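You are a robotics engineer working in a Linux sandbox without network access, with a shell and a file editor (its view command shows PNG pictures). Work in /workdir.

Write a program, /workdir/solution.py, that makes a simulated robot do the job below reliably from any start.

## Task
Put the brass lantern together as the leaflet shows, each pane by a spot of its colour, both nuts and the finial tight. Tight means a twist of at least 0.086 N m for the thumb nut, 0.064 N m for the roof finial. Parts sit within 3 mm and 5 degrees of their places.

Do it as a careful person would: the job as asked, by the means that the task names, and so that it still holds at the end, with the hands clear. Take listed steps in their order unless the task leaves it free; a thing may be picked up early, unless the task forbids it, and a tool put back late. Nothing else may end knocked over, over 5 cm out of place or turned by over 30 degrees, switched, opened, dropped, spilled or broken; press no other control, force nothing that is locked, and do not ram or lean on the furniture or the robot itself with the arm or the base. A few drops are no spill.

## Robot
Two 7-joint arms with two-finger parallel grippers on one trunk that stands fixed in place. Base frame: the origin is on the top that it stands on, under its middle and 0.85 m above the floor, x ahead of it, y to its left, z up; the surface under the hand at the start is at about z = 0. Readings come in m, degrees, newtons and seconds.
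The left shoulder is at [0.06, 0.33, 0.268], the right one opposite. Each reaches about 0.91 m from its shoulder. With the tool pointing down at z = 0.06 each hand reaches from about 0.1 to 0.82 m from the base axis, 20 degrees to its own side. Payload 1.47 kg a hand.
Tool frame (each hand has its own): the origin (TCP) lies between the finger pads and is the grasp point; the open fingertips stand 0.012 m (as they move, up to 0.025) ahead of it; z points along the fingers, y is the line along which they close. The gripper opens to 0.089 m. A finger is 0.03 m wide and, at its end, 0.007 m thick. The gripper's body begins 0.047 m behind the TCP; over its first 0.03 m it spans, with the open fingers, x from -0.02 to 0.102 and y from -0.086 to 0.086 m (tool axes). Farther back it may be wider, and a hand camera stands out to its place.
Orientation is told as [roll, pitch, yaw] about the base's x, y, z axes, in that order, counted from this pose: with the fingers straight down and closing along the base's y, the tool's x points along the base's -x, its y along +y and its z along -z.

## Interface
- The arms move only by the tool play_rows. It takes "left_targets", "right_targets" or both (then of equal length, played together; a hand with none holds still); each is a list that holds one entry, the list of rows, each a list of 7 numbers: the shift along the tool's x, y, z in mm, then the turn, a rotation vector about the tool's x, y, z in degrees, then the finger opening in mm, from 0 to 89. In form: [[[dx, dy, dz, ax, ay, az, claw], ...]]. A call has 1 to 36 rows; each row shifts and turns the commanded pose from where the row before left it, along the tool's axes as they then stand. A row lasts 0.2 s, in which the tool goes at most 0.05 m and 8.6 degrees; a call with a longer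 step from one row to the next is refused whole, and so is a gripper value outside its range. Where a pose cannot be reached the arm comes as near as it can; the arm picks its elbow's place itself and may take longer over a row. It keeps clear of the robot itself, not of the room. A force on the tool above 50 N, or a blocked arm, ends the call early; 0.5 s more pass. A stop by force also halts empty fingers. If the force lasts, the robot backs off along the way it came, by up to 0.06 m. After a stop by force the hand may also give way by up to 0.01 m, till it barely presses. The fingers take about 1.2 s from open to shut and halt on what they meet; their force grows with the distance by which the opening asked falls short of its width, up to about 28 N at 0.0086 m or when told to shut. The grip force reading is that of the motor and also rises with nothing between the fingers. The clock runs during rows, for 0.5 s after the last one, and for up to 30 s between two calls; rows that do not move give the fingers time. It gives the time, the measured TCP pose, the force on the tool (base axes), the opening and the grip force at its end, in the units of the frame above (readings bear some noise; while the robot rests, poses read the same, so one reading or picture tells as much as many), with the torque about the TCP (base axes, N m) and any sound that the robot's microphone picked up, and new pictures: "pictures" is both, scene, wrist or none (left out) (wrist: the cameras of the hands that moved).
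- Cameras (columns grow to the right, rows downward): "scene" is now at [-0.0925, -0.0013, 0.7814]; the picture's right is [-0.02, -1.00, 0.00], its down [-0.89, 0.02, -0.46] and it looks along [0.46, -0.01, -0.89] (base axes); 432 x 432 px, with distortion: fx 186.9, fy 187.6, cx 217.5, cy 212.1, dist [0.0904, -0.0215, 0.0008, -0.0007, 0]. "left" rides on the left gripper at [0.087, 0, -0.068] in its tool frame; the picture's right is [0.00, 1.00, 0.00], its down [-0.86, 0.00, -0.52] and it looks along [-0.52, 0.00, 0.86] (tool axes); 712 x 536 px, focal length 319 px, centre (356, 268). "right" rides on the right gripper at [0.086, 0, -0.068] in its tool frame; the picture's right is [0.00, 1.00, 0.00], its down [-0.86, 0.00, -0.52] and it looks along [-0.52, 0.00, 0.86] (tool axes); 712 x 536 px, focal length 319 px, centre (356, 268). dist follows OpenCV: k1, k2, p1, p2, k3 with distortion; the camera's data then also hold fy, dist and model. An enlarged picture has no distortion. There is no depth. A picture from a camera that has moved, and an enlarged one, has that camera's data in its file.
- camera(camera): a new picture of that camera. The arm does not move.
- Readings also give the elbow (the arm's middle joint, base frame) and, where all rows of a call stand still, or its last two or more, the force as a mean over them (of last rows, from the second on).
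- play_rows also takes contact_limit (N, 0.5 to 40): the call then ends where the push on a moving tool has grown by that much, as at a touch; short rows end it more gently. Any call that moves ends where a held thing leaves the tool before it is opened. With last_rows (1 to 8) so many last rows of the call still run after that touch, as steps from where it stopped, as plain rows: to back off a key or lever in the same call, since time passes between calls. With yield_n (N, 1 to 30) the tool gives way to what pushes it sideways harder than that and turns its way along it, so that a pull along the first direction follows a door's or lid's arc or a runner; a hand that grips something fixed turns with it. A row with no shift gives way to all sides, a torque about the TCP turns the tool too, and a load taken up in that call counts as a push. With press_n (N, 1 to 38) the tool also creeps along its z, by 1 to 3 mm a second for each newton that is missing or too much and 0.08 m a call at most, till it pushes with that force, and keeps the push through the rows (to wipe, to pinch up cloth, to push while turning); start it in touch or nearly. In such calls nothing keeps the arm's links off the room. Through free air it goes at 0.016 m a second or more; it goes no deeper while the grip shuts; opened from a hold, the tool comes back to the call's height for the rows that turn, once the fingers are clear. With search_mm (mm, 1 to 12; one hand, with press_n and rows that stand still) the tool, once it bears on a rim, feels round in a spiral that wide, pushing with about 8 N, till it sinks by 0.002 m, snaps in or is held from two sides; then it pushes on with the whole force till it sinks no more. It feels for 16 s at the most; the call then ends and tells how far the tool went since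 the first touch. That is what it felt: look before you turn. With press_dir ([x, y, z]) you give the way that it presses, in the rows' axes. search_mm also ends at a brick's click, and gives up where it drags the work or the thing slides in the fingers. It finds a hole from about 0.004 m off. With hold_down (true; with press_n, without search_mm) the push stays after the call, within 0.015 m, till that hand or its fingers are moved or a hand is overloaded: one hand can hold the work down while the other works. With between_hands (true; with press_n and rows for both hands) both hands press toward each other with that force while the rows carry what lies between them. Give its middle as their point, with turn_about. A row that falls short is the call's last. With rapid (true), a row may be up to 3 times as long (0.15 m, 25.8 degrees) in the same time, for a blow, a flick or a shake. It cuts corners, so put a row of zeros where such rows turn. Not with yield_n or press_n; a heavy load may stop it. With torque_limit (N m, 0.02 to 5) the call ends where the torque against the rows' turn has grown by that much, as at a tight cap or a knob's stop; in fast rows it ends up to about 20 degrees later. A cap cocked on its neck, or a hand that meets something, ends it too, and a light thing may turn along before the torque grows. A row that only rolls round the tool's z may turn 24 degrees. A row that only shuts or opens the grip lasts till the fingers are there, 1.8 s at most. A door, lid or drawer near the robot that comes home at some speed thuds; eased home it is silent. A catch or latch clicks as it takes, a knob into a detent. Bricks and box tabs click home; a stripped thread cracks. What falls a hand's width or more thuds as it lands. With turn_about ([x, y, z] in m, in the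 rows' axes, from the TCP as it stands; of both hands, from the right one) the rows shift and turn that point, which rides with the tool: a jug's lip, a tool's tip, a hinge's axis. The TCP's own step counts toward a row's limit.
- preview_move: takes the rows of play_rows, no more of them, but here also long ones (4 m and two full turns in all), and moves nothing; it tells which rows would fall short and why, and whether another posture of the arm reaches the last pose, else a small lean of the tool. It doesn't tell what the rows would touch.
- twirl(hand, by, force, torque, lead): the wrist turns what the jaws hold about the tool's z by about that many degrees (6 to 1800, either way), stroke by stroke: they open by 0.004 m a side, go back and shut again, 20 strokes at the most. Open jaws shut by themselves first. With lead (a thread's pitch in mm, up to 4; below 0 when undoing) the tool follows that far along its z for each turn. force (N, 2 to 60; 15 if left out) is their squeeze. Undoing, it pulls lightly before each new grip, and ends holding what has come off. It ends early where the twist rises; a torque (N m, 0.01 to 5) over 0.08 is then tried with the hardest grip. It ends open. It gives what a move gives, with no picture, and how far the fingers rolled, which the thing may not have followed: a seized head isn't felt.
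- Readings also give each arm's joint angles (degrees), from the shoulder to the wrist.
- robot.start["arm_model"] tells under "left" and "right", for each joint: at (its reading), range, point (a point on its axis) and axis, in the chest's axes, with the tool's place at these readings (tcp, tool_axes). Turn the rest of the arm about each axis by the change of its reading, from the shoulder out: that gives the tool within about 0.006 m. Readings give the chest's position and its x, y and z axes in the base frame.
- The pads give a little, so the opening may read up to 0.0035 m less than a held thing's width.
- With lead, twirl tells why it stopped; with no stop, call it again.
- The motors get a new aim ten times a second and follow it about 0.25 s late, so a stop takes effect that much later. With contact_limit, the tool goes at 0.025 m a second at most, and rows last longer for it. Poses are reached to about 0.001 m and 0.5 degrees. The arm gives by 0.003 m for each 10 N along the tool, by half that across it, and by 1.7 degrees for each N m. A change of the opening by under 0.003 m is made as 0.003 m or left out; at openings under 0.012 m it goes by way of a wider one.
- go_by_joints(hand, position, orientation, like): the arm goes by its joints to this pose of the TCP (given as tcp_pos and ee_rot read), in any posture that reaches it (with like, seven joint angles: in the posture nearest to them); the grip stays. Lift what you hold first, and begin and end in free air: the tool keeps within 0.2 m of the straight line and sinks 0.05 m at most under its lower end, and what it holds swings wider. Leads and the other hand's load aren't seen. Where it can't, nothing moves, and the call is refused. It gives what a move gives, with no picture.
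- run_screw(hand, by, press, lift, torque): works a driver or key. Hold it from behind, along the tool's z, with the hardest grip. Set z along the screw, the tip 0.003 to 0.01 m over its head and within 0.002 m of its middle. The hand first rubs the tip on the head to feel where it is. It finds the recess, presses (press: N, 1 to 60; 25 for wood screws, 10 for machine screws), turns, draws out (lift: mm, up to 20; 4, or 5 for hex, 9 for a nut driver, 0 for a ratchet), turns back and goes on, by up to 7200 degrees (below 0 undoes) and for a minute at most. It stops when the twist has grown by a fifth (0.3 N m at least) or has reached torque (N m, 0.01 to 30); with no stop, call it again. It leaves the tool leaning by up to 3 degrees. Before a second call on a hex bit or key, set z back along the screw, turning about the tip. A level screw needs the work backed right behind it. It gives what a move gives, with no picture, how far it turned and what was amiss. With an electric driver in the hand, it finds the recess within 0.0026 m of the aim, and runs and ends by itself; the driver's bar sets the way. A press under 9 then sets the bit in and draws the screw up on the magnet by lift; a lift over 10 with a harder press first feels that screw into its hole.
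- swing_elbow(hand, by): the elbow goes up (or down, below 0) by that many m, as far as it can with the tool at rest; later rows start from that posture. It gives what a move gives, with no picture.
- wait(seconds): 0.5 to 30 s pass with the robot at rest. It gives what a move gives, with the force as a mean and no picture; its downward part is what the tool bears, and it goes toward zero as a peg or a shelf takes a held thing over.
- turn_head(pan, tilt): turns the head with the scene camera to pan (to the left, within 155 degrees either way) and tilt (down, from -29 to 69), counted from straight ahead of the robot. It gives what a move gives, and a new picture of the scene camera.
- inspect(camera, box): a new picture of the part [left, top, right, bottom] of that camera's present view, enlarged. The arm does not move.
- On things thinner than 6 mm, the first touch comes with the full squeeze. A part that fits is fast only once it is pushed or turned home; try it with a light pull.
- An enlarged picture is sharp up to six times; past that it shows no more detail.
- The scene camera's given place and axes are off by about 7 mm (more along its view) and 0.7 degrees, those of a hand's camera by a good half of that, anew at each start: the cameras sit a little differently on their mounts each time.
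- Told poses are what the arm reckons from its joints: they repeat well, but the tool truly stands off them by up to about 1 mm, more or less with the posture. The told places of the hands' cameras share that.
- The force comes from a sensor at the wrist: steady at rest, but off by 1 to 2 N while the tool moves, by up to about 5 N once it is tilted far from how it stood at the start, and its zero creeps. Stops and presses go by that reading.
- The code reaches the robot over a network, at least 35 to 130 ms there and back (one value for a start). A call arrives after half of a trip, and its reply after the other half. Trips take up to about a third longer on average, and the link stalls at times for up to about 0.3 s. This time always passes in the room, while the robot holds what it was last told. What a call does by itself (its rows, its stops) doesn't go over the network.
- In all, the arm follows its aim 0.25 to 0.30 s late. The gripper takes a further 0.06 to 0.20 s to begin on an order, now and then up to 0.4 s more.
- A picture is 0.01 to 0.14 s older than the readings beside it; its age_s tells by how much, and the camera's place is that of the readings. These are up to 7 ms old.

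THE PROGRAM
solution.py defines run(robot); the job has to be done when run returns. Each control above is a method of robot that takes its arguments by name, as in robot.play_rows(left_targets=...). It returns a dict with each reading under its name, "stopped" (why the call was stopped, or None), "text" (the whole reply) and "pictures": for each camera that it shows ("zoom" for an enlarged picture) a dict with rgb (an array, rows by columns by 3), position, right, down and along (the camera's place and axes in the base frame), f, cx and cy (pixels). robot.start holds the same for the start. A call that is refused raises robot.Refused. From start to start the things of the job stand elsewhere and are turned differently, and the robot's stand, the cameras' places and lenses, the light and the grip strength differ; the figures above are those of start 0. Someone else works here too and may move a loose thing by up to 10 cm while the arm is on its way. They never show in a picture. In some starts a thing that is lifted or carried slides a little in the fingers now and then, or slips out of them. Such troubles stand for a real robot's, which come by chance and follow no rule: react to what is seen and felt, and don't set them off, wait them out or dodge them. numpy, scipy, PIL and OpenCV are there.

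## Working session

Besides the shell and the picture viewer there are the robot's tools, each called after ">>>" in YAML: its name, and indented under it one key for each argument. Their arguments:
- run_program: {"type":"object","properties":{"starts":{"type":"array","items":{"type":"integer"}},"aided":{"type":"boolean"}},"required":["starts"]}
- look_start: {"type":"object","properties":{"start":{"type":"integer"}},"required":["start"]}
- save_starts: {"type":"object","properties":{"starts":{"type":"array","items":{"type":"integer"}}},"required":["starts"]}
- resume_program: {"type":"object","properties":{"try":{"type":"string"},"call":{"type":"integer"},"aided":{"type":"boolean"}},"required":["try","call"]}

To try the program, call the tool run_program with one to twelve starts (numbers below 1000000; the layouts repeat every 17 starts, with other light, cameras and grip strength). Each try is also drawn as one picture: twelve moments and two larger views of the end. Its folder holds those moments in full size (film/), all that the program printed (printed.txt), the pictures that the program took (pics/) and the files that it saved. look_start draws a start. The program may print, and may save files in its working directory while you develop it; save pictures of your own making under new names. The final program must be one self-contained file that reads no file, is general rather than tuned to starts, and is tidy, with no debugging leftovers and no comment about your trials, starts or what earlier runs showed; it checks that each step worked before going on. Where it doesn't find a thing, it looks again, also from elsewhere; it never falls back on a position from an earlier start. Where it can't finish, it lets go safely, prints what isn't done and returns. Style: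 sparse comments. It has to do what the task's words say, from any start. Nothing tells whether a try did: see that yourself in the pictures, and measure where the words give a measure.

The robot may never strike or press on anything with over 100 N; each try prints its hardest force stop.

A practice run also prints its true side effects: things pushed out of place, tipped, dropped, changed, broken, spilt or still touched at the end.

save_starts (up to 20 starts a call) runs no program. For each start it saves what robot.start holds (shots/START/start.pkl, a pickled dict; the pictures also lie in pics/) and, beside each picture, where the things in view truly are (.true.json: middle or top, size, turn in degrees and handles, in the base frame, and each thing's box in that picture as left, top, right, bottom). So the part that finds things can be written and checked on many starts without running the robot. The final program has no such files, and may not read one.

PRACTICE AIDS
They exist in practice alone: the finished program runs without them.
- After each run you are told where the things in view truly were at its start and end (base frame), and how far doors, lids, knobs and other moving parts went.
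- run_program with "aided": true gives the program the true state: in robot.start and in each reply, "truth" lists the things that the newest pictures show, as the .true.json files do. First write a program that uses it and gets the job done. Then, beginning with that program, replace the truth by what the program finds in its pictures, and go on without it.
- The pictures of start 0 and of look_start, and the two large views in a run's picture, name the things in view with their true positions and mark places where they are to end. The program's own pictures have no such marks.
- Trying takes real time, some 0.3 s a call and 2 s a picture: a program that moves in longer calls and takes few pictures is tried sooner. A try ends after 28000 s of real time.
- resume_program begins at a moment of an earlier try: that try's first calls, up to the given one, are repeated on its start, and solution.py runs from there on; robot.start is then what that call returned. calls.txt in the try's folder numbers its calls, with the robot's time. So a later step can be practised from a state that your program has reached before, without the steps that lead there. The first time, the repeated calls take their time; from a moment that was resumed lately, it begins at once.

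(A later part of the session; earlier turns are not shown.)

```bash
cd /workdir/dev; cat vis.py parts.py
```

```text
import collections
import contextlib
import functools
import heapq
import itertools

import cv2
import numpy as np
from scipy.linalg import block_diag
from scipy.optimize import least_squares
from scipy.spatial import cKDTree
from scipy.spatial.transform import Rotation

MM = 1e-3
UP = np.array([0., 0., 1.])
DOWN = np.diag([-1., 1., -1.])


# ---------------------------------------------------------------- geometry

def unit(v):
    v = np.asarray(v, float)
    return v / (np.linalg.norm(v, axis=-1, keepdims=True) + 1e-12)


def turn(axis, degrees):
    return Rotation.from_rotvec(unit(axis) * np.radians(degrees)).as_matrix()


def frame(R=np.eye(3), p=(0, 0, 0)):
    T = np.eye(4)
    T[:3, :3], T[:3, 3] = R, p
    return T


def shift(x=0., y=0., z=0.):
    return frame(p=(x, y, z))


def spin(degrees):
    return frame(turn(UP, degrees))


def inv(T):
    return frame(T[:3, :3].T, -T[:3, :3].T @ T[:3, 3])


def apply(T, points):
    return np.asarray(points, float) @ T[:3, :3].T + T[:3, 3]


def twist(v):
    return frame(Rotation.from_rotvec(v[3:]).as_matrix(), v[:3])


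def untwist(T):
    return np.r_[T[:3, 3], Rotation.from_matrix(T[:3, :3]).as_rotvec()]


def heading(v):
    return np.degrees(np.arctan2(v[1], v[0]))


def bearing(degrees):
    return turn(UP, degrees)[:, 0]


def wrap(degrees):
    return (degrees + 180) % 360 - 180


def angle(a, b):
    return np.degrees(np.arccos(np.clip(unit(a) @ unit(b), -1, 1)))


def apart(A, B):
    """Distance and angle between two poses."""
    step = untwist(inv(A) @ B)
    return np.linalg.norm(step[:3]), np.degrees(np.linalg.norm(step[3:]))


def near(A, B, distance, degrees=180):
    off, turned = apart(A, B)
    return off < distance and turned <= degrees


def align(a, b):
    """The shortest rotation that takes direction a to direction b."""
    axis = np.cross(a, b)
    return turn(axis if np.linalg.norm(axis) > 1e-9 else np.cross(a, [.8, .6, 0]), angle(a, b))


def tool_axes(yaw, pitch=0., roll=0.):
    return Rotation.from_euler('xyz', [roll, pitch, yaw], degrees=True).as_matrix() @ DOWN


def spread(mm, degrees):
    """Standard deviations of a pose along and about its own axes."""
    return np.r_[np.broadcast_to(mm, 3) * MM, np.radians(np.broadcast_to(degrees, 3))]


# ---------------------------------------------------------------- shapes (mm)

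def lathe(profile, sides=20):
    """Solid of revolution from (radius, height) pairs, foot first."""
    a = np.arange(sides) * 2 * np.pi / sides
    points = np.array([(r * np.cos(t), r * np.sin(t), z) for r, z in profile for t in a])
    faces = [list(range(sides))[::-1], list(range(len(points) - sides, len(points)))]
    for k, i in itertools.product(range(0, len(points) - sides, sides), range(sides)):
        j = (i + 1) % sides
        faces.append([k + i, k + j, k + sides + j, k + sides + i])
    return points * MM, faces


def box(x, y, z):
    points = [(x[i], y[j], h) for h in z for i, j in ((0, 0), (1, 0), (1, 1), (0, 1))]
    return np.array(points) * MM, lathe([(1, 0), (1, 1)], 4)[1]


def circle(radius, z, sides=20):
    return lathe([(radius, z)], sides)[0], []


def placed(solid, T):
    return apply(T, solid[0]), solid[1]


class Shape:
    """Solids and painted rings, with the edges that a camera can see of them."""

    def __init__(self, *solids):
        self.solids = solids
        ends, normals, triangles = [], [], []
        for points, faces in solids:
            if not faces:
                ends += list(zip(points, np.roll(points, 1, 0)))
                normals += [(UP, -UP)] * len(points)
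            beside = {}
            for face in faces:
                corners = points[face]
                normal = unit(np.cross(corners - corners[0], np.roll(corners, -1, 0) - corners[0]).sum(0) * 1e6)
                triangles += [corners[[0, i, i + 1]] for i in range(1, len(face) - 1)]
                for pair in zip(face, face[1:] + face[:1]):
                    beside.setdefault(tuple(sorted(pair)), []).append(normal)
            ends += [points[list(pair)] for pair in beside]
            normals += list(beside.values())
        self.ends, self.normals, self.triangles = np.array(ends), np.array(normals), np.array(triangles)
        self.crease = (self.normals[:, 0] * self.normals[:, 1]).sum(1) < .8
        self.points = np.vstack([points for points, _ in solids])
        a, b, c = self.triangles.transpose(1, 0, 2)
        area = np.linalg.norm(np.cross(b - a, c - a), axis=1)
        random = np.random.default_rng(0)
        count = int(area.sum() / (2 * MM) ** 2) + 1
        cloud = np.einsum('ij,ijk->ik', random.dirichlet(np.ones(3), count),
                          self.triangles[random.choice(len(area), count, p=area / area.sum())])
        cloud = np.vstack([self.points, cloud])
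        self.cloud = cloud[np.unique((cloud / (4 * MM)).round(), axis=0, return_index=True)[1]]


def hidden(eye, points, triangles):
    a, b, c = (triangles - eye).transpose(1, 0, 2)
    volume = (a * np.cross(b, c)).sum(1)
    front = volume < -1e-14
    a, b, c, volume = a[front], b[front], c[front], volume[front, None]
    rays = (points - eye).astype(np.float32)
    u, v, w = (rays @ (np.cross(p, q) / volume).T.astype(np.float32) for p, q in ((b, c), (c, a), (a, b)))
    beyond = 1 + .5 * MM / np.linalg.norm(rays, axis=1, keepdims=True)
    return ((np.minimum(np.minimum(u, v), w) >= 0) & (u + v + w > beyond)).any(1)


# ---------------------------------------------------------------- pictures

def camera_pose(picture):
    axes = np.transpose([picture['right'], picture['down'], picture['along']])
    return frame(Rotation.from_matrix(axes).as_matrix(), picture['position'])


class View:
    """A picture with its camera pose and the (shape, pose) pairs that block its sight."""

    def __init__(self, picture, mount=np.eye(4), blockers=()):
        self.told = camera_pose(picture)
        self.pose = self.told @ mount
        self.f, self.centre = picture['f'], np.array([picture['cx'], picture['cy']]) - .5
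        self.rgb = np.asarray(picture['rgb'])
        self.size = np.array(self.rgb.shape[1::-1])
        self.blockers = blockers
        smooth = cv2.GaussianBlur(self.rgb.astype(np.float32), (0, 0), 1.)
        light = cv2.GaussianBlur(smooth, (0, 0), 2.5) + 25
        dx, dy = (cv2.Scharr(smooth, -1, *d) / (32 * light) for d in ((1, 0), (0, 1)))
        dx, dy = (np.dstack([g.mean(2), g[..., 0] - g[..., 1], 1.5 * (g[..., 1] - g[..., 2])]) for g in (dx, dy))
        self.tensor = np.dstack([(dx * dx).sum(2), (dx * dy).sum(2), (dy * dy).sum(2)])
        self.noise = max(2.5 * np.sqrt(np.median(self.tensor[..., 0] + self.tensor[..., 2])), .012)

    @property
    def eye(self):
        return self.pose[:3, 3]

    def project(self, points):
        p = apply(inv(self.pose), points)
        return p[..., :2] / np.maximum(p[..., 2:], MM) * self.f + self.centre

    def ground(self, pixels, z):
        p = (np.asarray(pixels, float) - self.centre) / self.f
        rays = np.concatenate([p, np.ones_like(p[..., :1])], -1) @ self.pose[:3, :3].T
        return self.eye + rays * (z - self.eye[2]) / np.minimum(rays[..., 2:], -.05)

    def pixel_size(self, point):
        return max(apply(inv(self.pose), point)[2], .02) / self.f

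    def shows(self, points, margin=2):
        pixels = self.project(points)
        return ((pixels > margin) & (pixels < self.size - 1 - margin)).all(-1)

    def outline(self, shape, T, count=700, others=()):
        """Points on the visible edges, and the strokes that they stand for, in the shape's own frame."""
        eye = apply(inv(T), self.eye)
        facing = ((eye - shape.ends[:, :1]) * shape.normals).sum(2) > 0
        ends = shape.ends[(facing[:, 0] != facing[:, 1]) | shape.crease & facing.any(1)]
        pixels = self.project(apply(T, ends)).clip(-self.size, 2 * self.size)
        length = np.r_[0, np.cumsum(np.linalg.norm(pixels[:, 1] - pixels[:, 0], axis=1) + 1e-9)]
        step = max(length[-1] / count, 2.)
        index, part = np.divmod(np.interp(np.arange(step / 2, length[-1], step), length, np.arange(len(length))), 1)
        ends = ends[index.astype(int)]
        points = ends[:, 0] + part[:, None] * (ends[:, 1] - ends[:, 0])
        world = apply(T, points)
        keep = self.shows(world, 4)
        blockers = np.vstack([apply(P, s.triangles) for s, P in ((shape, T), *self.blockers, *others)])
        keep[keep] = ~hidden(self.eye, world[keep], blockers)
        return points[keep], unit(ends[keep, 1] - ends[keep, 0]) * step * self.pixel_size(T[:3, 3])

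    def across(self, points, strokes):
        pixels = self.project(points)
        along = unit(self.project(points + strokes) - pixels)
        return pixels, along[:, ::-1] * [1, -1]

    def strength(self, pixels, normals):
        """Contrast across edges with these normals, in units of the picture's noise."""
        at = pixels.astype(np.float32)
        xx, xy, yy = cv2.remap(self.tensor, at[..., 0], at[..., 1], cv2.INTER_LINEAR).transpose(2, 0, 1)
        x, y = normals[..., 0], normals[..., 1]
        across = xx * x * x + 2 * xy * x * y + yy * y * y
        return np.sqrt(np.maximum(across - 3 * (xx + yy - across), 0)) / self.noise

    def edges(self, pixels, normals, reach):
        """Offsets of the picture's edges along each normal, and how clear each is."""
        steps = np.arange(-reach - 1, reach + 2.)
        g = self.strength(pixels[:, None] + steps[:, None] * normals[:, None], normals[:, None])
        left, mid, right = g[:, :-2], g[:, 1:-1], g[:, 2:]
        peak = (mid > left) & (mid >= right)
        offsets = steps[1:-1] + peak * (right - left) / (2 * (2 * mid - left - right).clip(1e-6))
        return offsets, peak * mid ** 2 / (mid ** 2 + 2)


Fit = collections.namedtuple('Fit', 'pose share merit')


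def fit(shape, T, views, prior, reach=4 * MM, others=(), pivot=np.eye(4), level=None, count=500):
    """Pose near T at which the shape's edges meet the pictures' edges, the share of them that do, and a merit.

    The merit is the length of the edges that are borne out, less a charge for all of them.
    `prior` is the spread of T in the frame `pivot`; `level` gives the height of the ground that the shape rests on.
    Each view may be off by a small slip of its own, most of all in depth.
    """
    R, expected = pivot[:3, :3].T, T
    slack = [np.block([[R, R @ np.cross(np.eye(3), pivot[:3, 3]).T], [0 * R, R]]) / prior[:, None]]
    for view in views:
        ray = (T[:3, 3] - view.eye) * .12 * MM / np.ptp(shape.points, axis=0).mean() * 2
        slack.append(np.linalg.inv(np.linalg.cholesky((.3 * MM) ** 2 * np.eye(3) + np.outer(ray, ray))))
    slips, stiffness = np.zeros((len(views), 3)), block_diag(*slack)
    for scale in (1, .4, .15, 0):
        found, lengths = [], []
        for k, view in enumerate(views):
            P, pixel = shift(*slips[k]) @ T, view.pixel_size(T[:3, 3])
            points, strokes = view.outline(shape, P, count, others)
            if len(points) > 10:
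                fine = max(.12 * MM / pixel, .8)
                width = max(reach * scale / pixel, 2.5 * fine)
                pixels, normals = view.across(apply(P, points), strokes @ T[:3, :3].T)
                edges = view.edges(pixels, normals, int(1.5 * width) + 1)
                found.append((k, points, pixels, normals, width, fine, *edges))
                lengths.append(np.linalg.norm(strokes, axis=1))
        if not found:
            return Fit(T, 0., -1.)
        for narrow in (.7, .6, .5, .4, .35, .3):
            strain = np.r_[untwist(inv(expected @ pivot) @ T @ pivot) / prior,
                           np.concatenate([s @ slip for s, slip in zip(slack[1:], slips)])]
            H, g, hits = stiffness.T @ stiffness, -stiffness.T @ strain, []
            for k, points, pixels, normals, width, fine, offsets, clear in found:
                view, sigma = views[k], max(width * narrow, fine)
                C = inv(view.pose) @ shift(*slips[k]) @ T
                p = apply(C, points)
                gap = offsets - ((p[:, :2] / p[:, 2:] * view.f + view.centre - pixels) * normals).sum(1)[:, None]
                odds = clear * np.exp(-.5 * (gap / sigma) ** 2)
                share = odds / (odds.sum(1, keepdims=True) + .15)
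                d = np.c_[normals, -(normals * p[:, :2]).sum(1) / p[:, 2]] * view.f / p[:, 2:] @ C[:3, :3]
                J = np.c_[d, np.cross(points, d), np.kron(np.eye(len(views))[k], d @ T[:3, :3].T)]
                trust = min(1, 60 / len(points)) / sigma ** 2
                H += trust * (J.T * share.sum(1)) @ J
                g += trust * J.T @ (share * gap).sum(1)
                hits.append((clear * np.exp(-.5 * (gap / (1.5 * fine)) ** 2)).max(1))
            if level is not None:
                world = apply(T, shape.cloud)
                ground = level(world)
                gaps = ground - world[:, 2]
                sigma = .5 * MM + .15 * np.ptp(ground) + .2 * abs(gaps.max())
                J = np.r_[T[2, :3], np.cross(shape.cloud[gaps > gaps.max() - MM].mean(0), T[2, :3])] / sigma
                H[:6, :6] += np.outer(J, J)
                g[:6] += J * gaps.max() / sigma
            step = np.linalg.solve(H, g)
            T, slips = T @ twist(step[:6]), slips + step[6:].reshape(-1, 3)
    hits = np.concatenate(hits)
    return Fit(T, hits.mean(), (hits - .35) @ np.concatenate(lengths))


def best(fits):
    return max(fits, key=lambda f: f.merit)
from vis import *

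# ---------------------------------------------------------------- the kit

BOARD_TOP = 12 * MM
ROD_CIRCLE, PANE_CIRCLE, SPOT_CIRCLE = 66 * MM, 57.2 * MM, 37 * MM
FLOOR, CROWN_SEAT, ROOF_SEAT, SHORT_ROD_TOP, ROD_TOP = 16 * MM, 91 * MM, 99 * MM, 104 * MM, 126 * MM
ROOF_PLATE, NECK_TOP, STUD_TOP = 14.3 * MM, 64.3 * MM, 74.6 * MM
PANE_HALF = 22 * MM
PITCH, THREAD = 1., 6 * MM
COLOURS = ('red', 'green', 'blue')


def corner(k):
    return spin(60 * k) @ shift(ROD_CIRCLE)


def side(k):
    return spin(60 * k + 30)


def base_solids():
    solids = [lathe([(81, 0), (81, 4.8)], 6), lathe([(78.2, 4.8), (78.2, 16)], 6),
              lathe([(22, 16), (22, 21.5), (19, 21.5), (17.8, 20.3), (17.8, 16.1)], 24)]
    for k in range(6):
        tip = [(2.85, 124.4), (2, 125.6)] if k % 3 == 0 else [(2.85, 100.5), (1, 103.9)]
        solids.append(placed(lathe([(2.85, 16), *tip], 10), corner(k)))
        solids += [placed(box(x, (-22.1, 22.1), (16, 21.7)), side(k)) for x in ((49.2, 53.4), (61.4, 65.4))]
        solids.append(placed(circle(8.85, 16), side(k) @ shift(SPOT_CIRCLE)))
    return solids


def crown_solids():
    boss = lathe([(3.9, 0), (9.5, 0), (9.5, 8), (3.9, 8), (3.9, .1)], 14)
    bars = [box(x, (-27, 27), (0, 8)) for x in ((46.5, 52.5), (61.7, 67.7))]
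    return [placed(boss, corner(k)) for k in range(6)] + [placed(bar, side(k)) for k in range(6) for bar in bars]


def roof_solids():
    dome = [(38 * np.cos(t), 14.3 + 35.6 * np.sin(t)) for t in np.linspace(0, 1.28, 6)]
    return [lathe([(76.6, 0), (76.6, 11.3)], 6), lathe([(78, 11.3), (78, 14.3)], 6), lathe(dome, 24),
            lathe([(11, 48.4), (11, 64.3)]), lathe([(2.9, 64.3), (2.9, 73.4), (1.7, 74.6)], 10),
            *(placed(circle(4.1, 14.3), corner(k)) for k in (0, 3))]


def rests(elevations, step, sweep=360):
    """Orientations in which to look for a part: its axis at these elevations, turned about the vertical."""
    return [turn(UP, yaw) @ turn([1, 0, 0], 90 - up) for up in elevations for yaw in range(0, sweep, step)]


class Kind:
    """A type of part, with its sizes in mm.

    It is gripped across `width` within the `band` of heights above its foot; from above, the fingertips come down to
    the height `tip`, leaning by `tilt` degrees at most. It rights itself from a tilt of `lean` degrees and looks the same every `symmetry` degrees.
    """

    def __init__(self, name, solids, orientations, width=0, band=(0, 0), tip=0, tilt=0, lean=0, symmetry=0,
                 reversible=False, paint='brass'):
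        self.name, self.shape, self.orientations, self.paint = name, Shape(*solids), orientations, paint
        self.width, self.band, self.tip, self.lean = width * MM, np.array(band) * MM, tip * MM, lean
        self.tilt, self.symmetry, self.reversible = tilt, symmetry, reversible
        self.height = self.shape.points[:, 2].max()
        self.radius = np.linalg.norm(self.shape.points[:, :2], axis=1).max()
        self.middle, self.large = np.array([0, 0, self.height / 2]), self.radius > .05


ANY_WAY = [[np.eye(3)] + rests([55], 45) + rests([0], 15) + rests([25, -25], 30)]
LEVEL = [rests([90], 6, 60)]
BASE = Kind('base', base_solids(), LEVEL, 5.7, tip=96, symmetry=180)
ROOF = Kind('roof', roof_solids(), LEVEL, 22, tip=51, symmetry=180)
CROWN = Kind('crown', crown_solids(), LEVEL, 21.2, symmetry=60, reversible=True)
CUP = Kind('cup', [lathe([(17, 0), (17, 24), (13.3, 24), (11.75, 22.4), (11.75, 3.5)], 24)], ANY_WAY,
           34, (0, 24), 10, tilt=16, lean=15)
CANDLE = Kind('candle', [lathe([(11, 0), (11, 50)], 24), lathe([(.6, 50), (.6, 57)], 6)], ANY_WAY,
              22, (0, 50), 28, tilt=25, lean=3, paint='wax')
COLUMN = Kind('column', [lathe([(3.6, 8), (3.6, 1), (4.5, 0), (7.45, 0), (7.45, 5.5), (6.3, 8.6), (6.3, 29.5),
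                                (7.5, 37.5), (6.3, 45.5), (6.3, 66.4), (7.45, 69.5), (7.45, 75), (4.5, 75),
                                (3.6, 74), (3.6, 67)], 16)],
              [[np.eye(3)], rests([0], 10, 180) + rests([20], 15)], 15, (33, 75), 54, tilt=25, reversible=True)
NUT = Kind('nut', [lathe([(3, 4), (3, 0), (10.35, 0), (10.35, 16), (6.5, 21), (1.95, 26)], 24)], ANY_WAY,
           20.6, (0, 16), 6, lean=22)
FINIAL = Kind('finial', [lathe([(3.3, 4), (3.3, 0), (9, 0), (9, 12.25)], 24),
                         lathe([(9, 12.25), (14.45, 17.2), (14.45, 28.4), (5.65, 35.4)], 24),
                         lathe([(5.65, 35.4), (2, 44.7)], 24)], ANY_WAY, 28.9, (17, 28), 12, lean=6)
PANES = {colour: Kind(colour + ' pane', [box((-22, 22), (-2, 2), (0, 93))],
                      [rests([90], 10, 180), rests([0], 10, 180) + rests([60, 25], 15)],
                      4, (0, 93), 82, tilt=25, symmetry=180, reversible=True, paint=colour) for colour in COLOURS}
SMALL = [*PANES.values(), COLUMN, CUP, FINIAL, NUT, CANDLE]
TORQUES = {NUT: .15, FINIAL: .12}
KIT = [BASE, ROOF, CROWN, *SMALL, *PANES.values(), *[COLUMN] * 5, NUT]
ROD_TIPS = Shape(*(placed(lathe([(2.85, 107), (2.85, 124.4), (2, 125.6)], 10), corner(k)) for k in (0, 3)))
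ROOF_HOLES = Shape(*(placed(lathe([(4.1, 14.3), (4.1, 14.4)]), corner(k)) for k in (0, 3)))
STUD = Shape(lathe([(2.85, -10), (2.85, -1.3), (2, 0)], 16))
RACK = Shape(box((-26, 26), (-8, 8), (0, 14)))
RAILS = Shape(*(box((x - 5, x + 5), (-78, 78), (-8, 0)) for x in (-27, 27)))
```

```bash
cd /workdir/dev; cat find.py arm.py
```

```text
from parts import *

# ---------------------------------------------------------------- finding things

CELL = 1.5 * MM
AREA = np.array([[.03, -.66], [.57, .66]])
GRID = np.stack(np.meshgrid(*(np.arange(a, b, CELL) for a, b in AREA.T), indexing='ij'), -1)


def white_of(view):
    """Log colour of the grey counter, which makes up much of an overview."""
    log = np.log(view.rgb[::3, ::3].reshape(-1, 3) + 4.)
    log = log[(log[:, 1] > np.log(70)) & (log.max(1) < np.log(245))]
    warmth = log[:, 0] - log[:, 2]
    grey = log[np.abs(warmth - np.percentile(warmth, 25)) < .06]
    return np.median(grey - grey[:, 1:2], axis=0)


def paints(view, white):
    """Masks of the kit's materials, by colour ratios that shadows leave alone."""
    rgb = cv2.GaussianBlur(view.rgb.astype(np.float32), (0, 0), 1.)
    r, g, b = (np.log(rgb + 4) - white.astype(np.float32)).transpose(2, 0, 1)
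    gold, warmth = g - b - .8 * (r - g), r - b
    masks = dict(brass=(gold > .4) & (r > g) & (r - g < .75), red=(r - g > .4) & (gold < 0),
                 green=(g - r > .06) & (g - b > .12), blue=(b - g > .12) & (b - r > .1),
                 wood=(gold > .08) & (gold < .4) & (warmth > .4))
    for colour in COLOURS:
        masks[colour] &= rgb.min(2) < 150
    wax = (warmth < .42) & (gold > .05) & (gold < .25) & (rgb[..., 1] > 50)
    masks['wax'] = cv2.morphologyEx(wax.astype(np.uint8), cv2.MORPH_OPEN, np.ones((5, 5), np.uint8)) > 0
    masks['ground'] = masks['wood'] | (np.abs(warmth) < .12) & (np.abs(gold) < .05) & (rgb[..., 1] < 200)
    return masks


def silhouette(canvas, shape, T, to_pixels):
    for points, faces in shape.solids:
        if faces:
            hull = cv2.convexHull((to_pixels(apply(T, points)) * 8).clip(-1e5, 1e5).round().astype(np.int32))
            cv2.fillConvexPoly(canvas, hull, 1, shift=3)
    return canvas


def from_above(view, image, z):
    """The image as it falls on the level z, with rows along x and columns along y."""
    at = view.project(np.dstack([GRID[::8, ::8], np.full(GRID[::8, ::8].shape[:2], z)]))
    rows, columns = np.nonzero(((at > -200) & (at < view.size + 200)).all(2))
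    if len(rows) < 20:
        return np.zeros(GRID.shape[:2], np.float32)
    H = cv2.findHomography(np.c_[columns, rows] * 8., at[rows, columns])[0]
    return cv2.warpPerspective(image.astype(np.float32), H, GRID.shape[1::-1],
                               flags=cv2.INTER_LINEAR | cv2.WARP_INVERSE_MAP)


class Board:
    """The wooden board; its frame has x across it and y along it."""

    def __init__(self, views):
        wood = np.max([from_above(view, view.masks['wood'], BOARD_TOP) for view in views], axis=0) > .5
        wood = cv2.morphologyEx(wood.astype(np.uint8), cv2.MORPH_OPEN, np.ones((7, 7), np.uint8))
        labels = cv2.connectedComponents(cv2.dilate(wood, np.ones((15, 15), np.uint8)))[1] * wood
        cells = GRID[labels == np.bincount(labels[labels > 0], minlength=1).argmax()]
        corners = cv2.boxPoints(cv2.minAreaRect(cells.astype(np.float32)))
        across = min(corners[1] - corners[0], corners[2] - corners[1], key=np.linalg.norm)
        R = turn(UP, heading(across * np.sign(across[0])))
        low, high = np.percentile(cells @ R[:2, :2], [.3, 99.7], axis=0)
        self.half = (high - low) / 2 + MM
        self.pose = frame(R, R @ np.r_[(low + high) / 2, 0])

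    def inside(self, points):
        """How far points lie within the board's rim (below 0: beyond it)."""
        return (self.half - np.abs(apply(inv(self.pose), points)[..., :2])).min(-1)

    def level(self, points, margin=-3 * MM):
        return np.where(self.inside(points) > -margin, BOARD_TOP, 0.)

    def rest(self, kind, R, xy):
        """Pose of a part that rests in orientation R with its middle over xy."""
        T = frame(R, np.r_[xy, 0] - R @ kind.middle)
        points = apply(T, kind.shape.cloud)
        return shift(z=(self.level(points) - points[:, 2]).max()) @ T


def evidence(view, paint, known):
    """Per pixel: 1 where unexplained paint shows, -1 on bare ground, 0 where neither can be told."""
    covered = np.zeros(view.rgb.shape[:2], np.uint8)
    for shape, T in (*view.blockers, *known):
        silhouette(covered, shape, T, view.project)
    covered = cv2.dilate(covered, np.ones((7, 7), np.uint8)) > 0
    return np.where(covered, 0, np.where(view.masks[paint], 1., -1. * view.masks['ground'])).astype(np.float32)


def agreement(kind, T, views, images):
    """How well a part's silhouettes match the paint in the views' evidence, from 0 to 1."""
    painted, told = 0, 30
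    for view, image in zip(views, images):
        if view.shows(apply(T, kind.middle)):
            body = silhouette(np.zeros(image.shape, np.uint8), kind.shape, T, view.project)
            inside, around = image[body > 0], image[halo(body, 1.5 * MM / view.pixel_size(T[:3, 3])) > 0]
            painted += (inside > 0).sum()
            told += (inside != 0).sum() + .2 * (inside == 0).sum() + (around > 0).sum()
    return painted / told


def halo(body, gap):
    inner, outer = (cv2.dilate(body, np.ones((2 * int(k * gap) + 1,) * 2, np.uint8)) for k in (1.3, 4.5))
    return outer - inner


def candidates(kind, views, images, board, orientations, zone, seeds):
    """For each blob of paint within the zone, the poses whose silhouettes best cover it, one for each slope."""
    top = .02 if kind.large else np.median([np.ptp(kind.shape.points @ R[2]) for R in orientations])
    z = BOARD_TOP + top / 2
    layers = [from_above(view, image, z + dz * top) for dz in ((0, -.4, .4) if top > .04 else (0,))
              for view, image in zip(views, images)]
    paint = sum(m.clip(0) for m in layers) / np.maximum(sum(np.abs(m) for m in layers), 1)
    size = int(kind.radius / CELL)
    heat = zone * (cv2.blur(paint, (2 * size,) * 2) - cv2.blur(paint, (3 * size + 12,) * 2))
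    reach = 8 + int(max(kind.radius, kind.height / 2 * (top < .04)) / CELL / 2)
    span = int(1.15 * np.linalg.norm(kind.shape.points - kind.middle, axis=1).max() / CELL) + 18
    maps = [np.pad(m, span + reach) for m in layers[:len(views)]]
    found = []
    while len(found) < seeds and heat.max() > .03:
        i, j = np.unravel_index(heat.argmax(), heat.shape)
        cv2.circle(heat, (int(j), int(i)), size + 8, 0, -1)
        windows = [m[i:i + 2 * (span + reach) + 1, j:j + 2 * (span + reach) + 1] for m in maps]
        windows = [(view, w) for view, w in zip(views, windows) if (w[span:-span, span:-span] > 0).any()]
        here = []
        for R in orientations:
            T = board.rest(kind, R, GRID[i, j])
            gain, area = np.zeros((2 * reach + 1,) * 2, np.float32), 1
            for view, window in windows:
                def to_cells(points):
                    ground = view.eye + (points - view.eye) * (z - view.eye[2]) / (points[:, 2:] - view.eye[2])
                    return ((ground[:, :2] - GRID[i, j]) / CELL + span)[:, ::-1]
                body = silhouette(np.zeros((2 * span + 1,) * 2, np.float32), kind.shape, T, to_cells)
                template = np.dstack([body, -halo(body, 1)])
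                x, y, w, h = cv2.boundingRect(template.any(2).astype(np.uint8))
                part = window[y:y + h + 2 * reach, x:x + w + 2 * reach]
                gain += cv2.matchTemplate(np.dstack([part, part.clip(0)]), template[y:y + h, x:x + w], cv2.TM_CCORR)
                area += body.sum()
            step = np.array(np.unravel_index(gain.argmax(), gain.shape)) - reach
            here.append((gain.max() / np.sqrt(area * max(len(windows), 1)), R, GRID[i, j] + step * CELL))
        here.sort(key=lambda h: -h[0])
        best = {round(abs(R[2, 2]), 1): (gain, R, xy) for gain, R, xy in here[::-1] if gain > .6 * here[0][0] > 0}
        found.append([board.rest(kind, R, xy) for _, R, xy in sorted(best.values(), key=lambda h: -h[0])])
    return [guesses for guesses in found if guesses]


def sixth(kind, T, views, others=()):
    """The base and the roof look alike every 60 degrees, but for the long rods and their holes."""
    marks = ROD_TIPS if kind is BASE else ROOF_HOLES
    return max((T @ spin(a) for a in (0, 60, -60)),
               key=lambda P: fit(marks, P, views, spread(.7, .3), 1.5 * MM, others).merit)


def racked(kind, T):
    return kind in PANES.values() and abs(T[2, 2]) > .99


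def refine(kind, guesses, views, others=(), level=None, restarts=0):
    """The best fit of a loose part that may lie or lean in any way."""
    views = [view for view in views if view.shows(apply(guesses[0], kind.middle), 0)]
    others = [(shape, T) for shape, T in others if np.linalg.norm((T - guesses[0])[:2, 3]) < .13]

    def fits(T, restarts):
        tilt = 1.5 if abs(T[2, 2]) > .998 and not kind.large else 15
        prior, pivot, around = spread(8, (tilt, tilt, 5 if kind.symmetry else .5)), shift(*kind.middle), others
        if racked(kind, T):
            prior, pivot, around = spread((8, 8, .01), (2, .01, 5)), np.eye(4), [*others, (RACK, T)]
        steps = np.random.default_rng(0).normal(size=(restarts, 6)) * np.minimum(prior, spread(1.8, 2.5))
        return [fit(kind.shape, start, views, prior, 6 * MM, around, pivot, None if kind.large else level,
                    500 if kind.large else 250) for start in (T, *(T @ pivot @ twist(s) @ inv(pivot) for s in steps))]

    found = best(f for T in guesses for f in fits(T, restarts))
    if kind in (CUP, CANDLE, NUT):
        found = best([found, *fits(found.pose @ shift(z=kind.band[1]) @ frame(DOWN), restarts // 2)])
    return found._replace(pose=sixth(kind, found.pose, views, others)) if kind is ROOF else found


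def pane_ends(kind, T, view, prior, foot=True):
    """Correct a pane seen edge-on within its own plane, by the ends of its coloured top edge and by its foot."""
    T = T @ shift(z=kind.height)
    eye, brass = apply(inv(T), view.eye), view.masks['brass'].astype(np.float32)
    marks = [((x * PANE_HALF, 0, 0), (x, 0, 0), view.masks[kind.paint] - brass) for x in (1, -1)]
    marks += [((np.sign(eye[0]) * PANE_HALF, 0, -kind.height), -3 * UP, brass)] * foot
    rows = [np.c_[np.diag(1 / prior), np.zeros(6)]]
    for point, way, image in marks:
        line = point + np.outer(np.arange(-60, 61) * .2 * MM, way)
        at = view.project(apply(T, line + np.array([[[0, y * MM, 0]] for y in (-1, 0, 1)]))).astype(np.float32)
        profile = cv2.remap(image, at[..., 0], at[..., 1], cv2.INTER_LINEAR, borderMode=cv2.BORDER_REPLICATE).mean(0)
        drop = np.convolve(profile, np.sign(np.arange(-8, 9)) / 8, 'valid')
        if drop.max() > .6:
            seen = line[drop.argmax() + 8]
            normal = unit(np.cross(seen - eye, [0, 1, 0]))
            rows.append(np.r_[normal, np.cross(point, normal), normal @ (seen - point)] / (.2 * MM))
    rows = np.vstack(rows)
    log('marks', len(rows) - 6, rows[6:, 6] * .2)
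    return T @ twist(np.linalg.lstsq(rows[:, :6], rows[:, 6], rcond=None)[0]) @ shift(z=-kind.height)


def find(wanted, views, board, known, zone):
    """(kind, pose) pairs for as many of the wanted kinds as can be told, beside the known (shape, pose) pairs."""
    wanted, known, found = list(wanted), list(known), []
    for kinds, tier in (*(([kind], 0) for kind in wanted if kind.large), (SMALL, 0), (SMALL, -1)):
        fits = []
        for kind in (kind for kind in kinds if kind in wanted):
            images = [evidence(view, kind.paint, known) for view in views]
            for guesses in candidates(kind, views, images, board, kind.orientations[tier], zone, wanted.count(kind) + 3):
                if agreement(kind, guesses[0], views, images) > .3:
                    T, share, _ = refine(kind, guesses, views, known, board.level)
                    fits.append((share * agreement(kind, T, views, images), share, kind, T))
        for _, share, kind, T in sorted(fits, key=lambda f: -f[0]):
            if kind in wanted:
                match = agreement(kind, T, views, [evidence(view, kind.paint, known) for view in views])
                find.log.append((kind.name, apply(T, kind.middle), share, match))
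                if match > .45 and share * match > .25:
                    if racked(kind, T):
                        T = refine(kind, [T], views, known, board.level, 10).pose
                    wanted.remove(kind)
                    known.append((kind.shape, T))
                    found.append((kind, T))
    return found
find.log=[]
from find import *

# ---------------------------------------------------------------- the arms

SHUT = 0.
WIDE = 89 * MM
PAD, LINK = 16 * MM, .05
TOUCH = 4.


class Setback(Exception):
    """A step did not go as planned."""


class OutOfReach(Setback):
    """The arm could not do what was asked of it."""


def told(reply, words):
    return words in (reply['stopped'] or '')


def fingertip(width):
    """How far the fingertips stand ahead of the TCP."""
    return np.sqrt(.055 ** 2 - (width / 2 - .0089) ** 2) - .03


def hand_blocks(width):
    """Blocks that hold one half of the hand, each as (low, high) corners in the tool frame."""
    y, z = width / 2, fingertip(width)
    return np.array([[(-PAD, y, z - .04), (PAD, y + .0065, z)],
                     [(-.009, y, z - .04), (.009, y + .0135, z - .009)],
                     [(-.012, y - .002, z - .06), (.012, y + .022, z - .036)],
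                     [(-.012, y - .002, z - .07), (.012, y + .036, z - .048)],
                     [(-.015, 0, z - .1), (.015, .056 + .34 * width, z - .06)],
                     [(-.028, 0, -.08), (.028, .05, -.047)],
                     [(-.039, 0, -.2), (.039, .05, -.07)],
                     [(-.06, 0, -.13), (0, .02, -.086)],
                     [(0, 0, -.11), (.11, .022, -.06)]])


@functools.cache
def hand_shape(width_mm, blocks=9):
    halves = hand_blocks(width_mm * MM)[:blocks].transpose(0, 2, 1) / MM
    return Shape(*(box(x, ys, z) for x, y, z in halves for ys in (y, -y[::-1])))


class Arm:
    def __init__(self, robot, name):
        self.robot, self.name, self.side = robot, name, 1 if name == 'left' else -1
        model = robot.start['arm_model'][name]
        chest = frame(np.transpose(robot.start['chest axes']), robot.start['chest position'])
        self.zero, self.limits = np.radians(model['at']), np.radians(model['range']).T + [[.07], [-.07]]
        self.points, self.axes = apply(chest, model['point']), unit(model['axis']) @ chest[:3, :3].T
        self.home = chest @ frame(Rotation.from_matrix(np.transpose(model['tool_axes'])).as_matrix(), model['tcp'])
        self.shoulder = self.points[1]
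        self.rest = frame(tool_axes(160 * self.side), self.shoulder + [-.12, .45 * self.side, .2])
        _, points, axes = self.forward(self.solve(self.rest))
        idle = np.vstack([np.linspace(points[1] * [1, 1, 0], points[1], 12), np.linspace(points[1], points[2], 12),
                          points[1] + np.outer([-.055, .055], axes[1])])
        self.others = cKDTree(np.vstack([idle * [1, -1, 1], np.linspace([-.07, 0, 0], [-.11, 0, .8], 20)]))
        self.mount, self.white = np.eye(4), None
        self.aim, self.claw, self.holding = np.eye(4), WIDE, None
        self.read(robot.start)
        self.camera = inv(self.pose) @ camera_pose(robot.start['pictures'][name])

    def forward(self, joints):
        """Tool pose, and a point and the direction of each joint's axis."""
        R, t, points, axes = np.eye(3), np.zeros(3), [], []
        turns = Rotation.from_rotvec(self.axes * (joints - self.zero)[:, None]).as_matrix()
        for step, point, axis in zip(turns, self.points, self.axes):
            points.append(R @ point + t)
            axes.append(R @ axis)
            R, t = R @ step, t + R @ (point - step @ point)
        return frame(R, t) @ self.home, np.array(points), np.array(axes)

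    def solve(self, T, seed=None):
        """Joint angles that reach T with the elbow up, or None."""
        if seed is None:
            azimuth = heading(T[:3, 3] - .2 * T[:3, 2] - self.shoulder)
            level = align(T[:3, 2], -UP) @ T[:3, 0]
            seed = np.radians([-self.side * azimuth, -20, 0, 120, 0, 70, wrap(self.side * (heading(level) - azimuth))])
        joints = seed.copy()
        for _ in range(60):
            P, points, axes = self.forward(joints)
            error = np.r_[(T - P)[:3, 3], .3 * Rotation.from_matrix(T[:3, :3] @ P[:3, :3].T).as_rotvec()]
            J = np.vstack([np.cross(axes, P[:3, 3] - points).T, .3 * axes.T])
            inverse = J.T @ np.linalg.inv(J @ J.T + 1e-4 * np.eye(6))
            step = inverse @ error - (np.eye(7) - inverse @ J) @ (joints * [0, 0, .5, 0, .15, 0, 0])
            joints += step * min(1, .3 / np.abs(step).max())
            joints[:6] = joints[:6].clip(*self.limits[:, :6])
            if np.abs(step).max() < .003:
                break
        joints[6] = np.radians(wrap(np.degrees(joints[6])))
        return joints if np.linalg.norm(error) < MM and abs(joints[6]) < self.limits[1, 6] else None

    def links(self, joints):
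        """Middles of the spheres that hold the wrist and the forearm."""
        T, points, axes = self.forward(joints)
        wrist, elbow = points[5], points[3]
        line = [apply(T, [0, 0, -.1]), points[6], wrist, wrist - axes[4] * (axes[4] @ (wrist - elbow)), elbow]
        return np.vstack([*(np.linspace(a, b, 8) for a, b in zip(line, line[1:])), wrist + np.outer([-.05, .05], axes[5])])

    def room(self, T, joints):
        """The gap left to the robot's own body and to the other arm at rest, and to the elbow's ends."""
        hand = apply(T, hand_shape(60).points)
        own = np.linalg.norm(np.c_[(hand - self.shoulder)[:, :2], np.maximum(.2 - hand[:, 2], 0)], axis=1)
        return min(self.others.query(self.links(joints))[0].min() - LINK - .11,
                   min(own.min(), self.others.query(hand)[0].min()) - .1, (joints[3] - .7) / 10, (3.05 - joints[3]) / 8)

    def way_up(self, T, joints, height):
        """Pose and joints to which the hand can rise from T, straight up or else back along its fingers; or None."""
        for way in (UP, -T[:3, 2]):
            if way[2] > .72:
                P = shift(*way * max(height - T[2, 3], 0) / way[2]) @ T
                high = self.solve(P, joints)
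                if high is not None and abs(high[6] - joints[6]) < 1 and self.room(P, high) > 0:
                    return P, high

    def read(self, reply):
        roll, pitch, yaw = reply[self.name + '_ee_rot']
        self.pose = frame(tool_axes(yaw, pitch, roll), reply[self.name + '_tcp_pos'])
        self.width, self.joints = reply[self.name + '_width'], np.radians(reply[self.name + '_joint angles'])
        self.force = np.array(reply[self.name + '_ft_force'])
        if reply['stopped'] or not near(self.aim, self.pose, 1.5 * MM, 1):
            self.aim = self.pose
        if self.holding and (self.width < max(self.holding - 8 * MM, .4 * MM) or told(reply, 'left the tool')):
            self.holding = None
            raise Setback('the part slipped out of the fingers')
        return reply

    def call(self, control, **arguments):
        try:
            return self.read(getattr(self.robot, control)(**arguments))
        except self.robot.Refused as refusal:
            self.aim = self.pose
            raise OutOfReach(str(refusal))

    def play(self, steps, **options):
        rows = [[*(step[:3] / MM), *np.degrees(step[3:]), self.claw / MM] for step in steps]
        return self.call('play_rows', **{self.name + '_targets': [np.array(rows).tolist()]}, **options)

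    def line(self, *targets, pace=.03, touch=None):
        """Go straight from target to target. With `touch` (N), stop at a contact and return False."""
        poses = [self.aim]
        for T in targets:
            start, whole = poses[-1], untwist(inv(poses[-1]) @ T)
            count = int(max(np.linalg.norm(whole[:3]) / pace, np.degrees(np.linalg.norm(whole[3:])) / 7) + .99)
            poses += [start @ twist(whole * (k + 1) / count) for k in range(count)]
        for k in range(0, len(poses) - 1, 36):
            part = poses[k:k + 37]
            self.aim = part[-1]
            reply = self.play([untwist(inv(a) @ b) for a, b in zip(part, part[1:])],
                              **({'contact_limit': touch} if touch else {}))
            if reply['stopped'] and touch:
                return False
            if reply['stopped']:
                raise Setback(reply['stopped'])
            if not near(self.pose, part[-1], 6 * MM):
                log('short', [v for k, v in reply.items() if 'out of reach' in k], np.degrees(self.joints), self.pose[:3, 3])
                raise OutOfReach('the arm fell short')
        return True

    def rise(self, height):
        """Go up to this height; where the arm can't go straight, make for the middle of its range meanwhile."""
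        top = self.way_up(self.aim, self.joints, height)
        for _ in range(6):
            left, inward = height - self.aim[2, 3], self.shoulder + [.27, -.15 * self.side, 0] - self.aim[:3, 3]
            if left < 5 * MM:
                return
            with contextlib.suppress(OutOfReach):
                if top:
                    self.line(top[0])
                else:
                    self.line(shift(*unit(inward[:2]) * left / 2, left) @ self.aim, pace=.005, touch=TOUCH)
            top = None
        raise OutOfReach('the hand cannot get clear')

    def jump(self, T, joints):
        self.aim = T
        angles = Rotation.from_matrix(T[:3, :3] @ DOWN).as_euler('xyz', degrees=True)
        reply = self.call('go_by_joints', hand=self.name, position=T[:3, 3].tolist(), orientation=angles.tolist(),
                          like=np.degrees(joints).tolist())
        if reply['stopped']:
            raise Setback(reply['stopped'])

    def fingers(self, opening):
        self.claw, self.holding = min(opening, WIDE), None
        self.play([np.zeros(6)])

    def view(self, box):
        picture = self.robot.inspect(camera=self.name, box=box)['pictures']['zoom']
        view = View(picture, self.mount, [(hand_shape(round(self.width / MM), 6), self.pose)])
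        if self.white is None:
            self.white = white_of(view)
        view.masks = paints(view, self.white)
        return view

    def zoom(self, points, margin=12 * MM):
        """An enlarged picture of the place where these points are."""
        camera = self.robot.start['pictures'][self.name]
        p = apply(inv(self.pose @ self.camera @ self.mount), points)
        centre, depth = np.array([camera['cx'], camera['cy']]), p[:, 2:].clip(.03)
        low, high = ((p[:, :2] - margin) / depth).min(0), ((p[:, :2] + margin) / depth).max(0)
        half = centre * np.clip(((high - low) / 2 * camera['f'] / centre).max(), 1 / 6, 1)
        middle = ((low + high) / 2 * camera['f'] + centre).clip(half, 2 * centre - half)
        return self.view(np.r_[middle - half, middle + half].round().astype(int).tolist())
```

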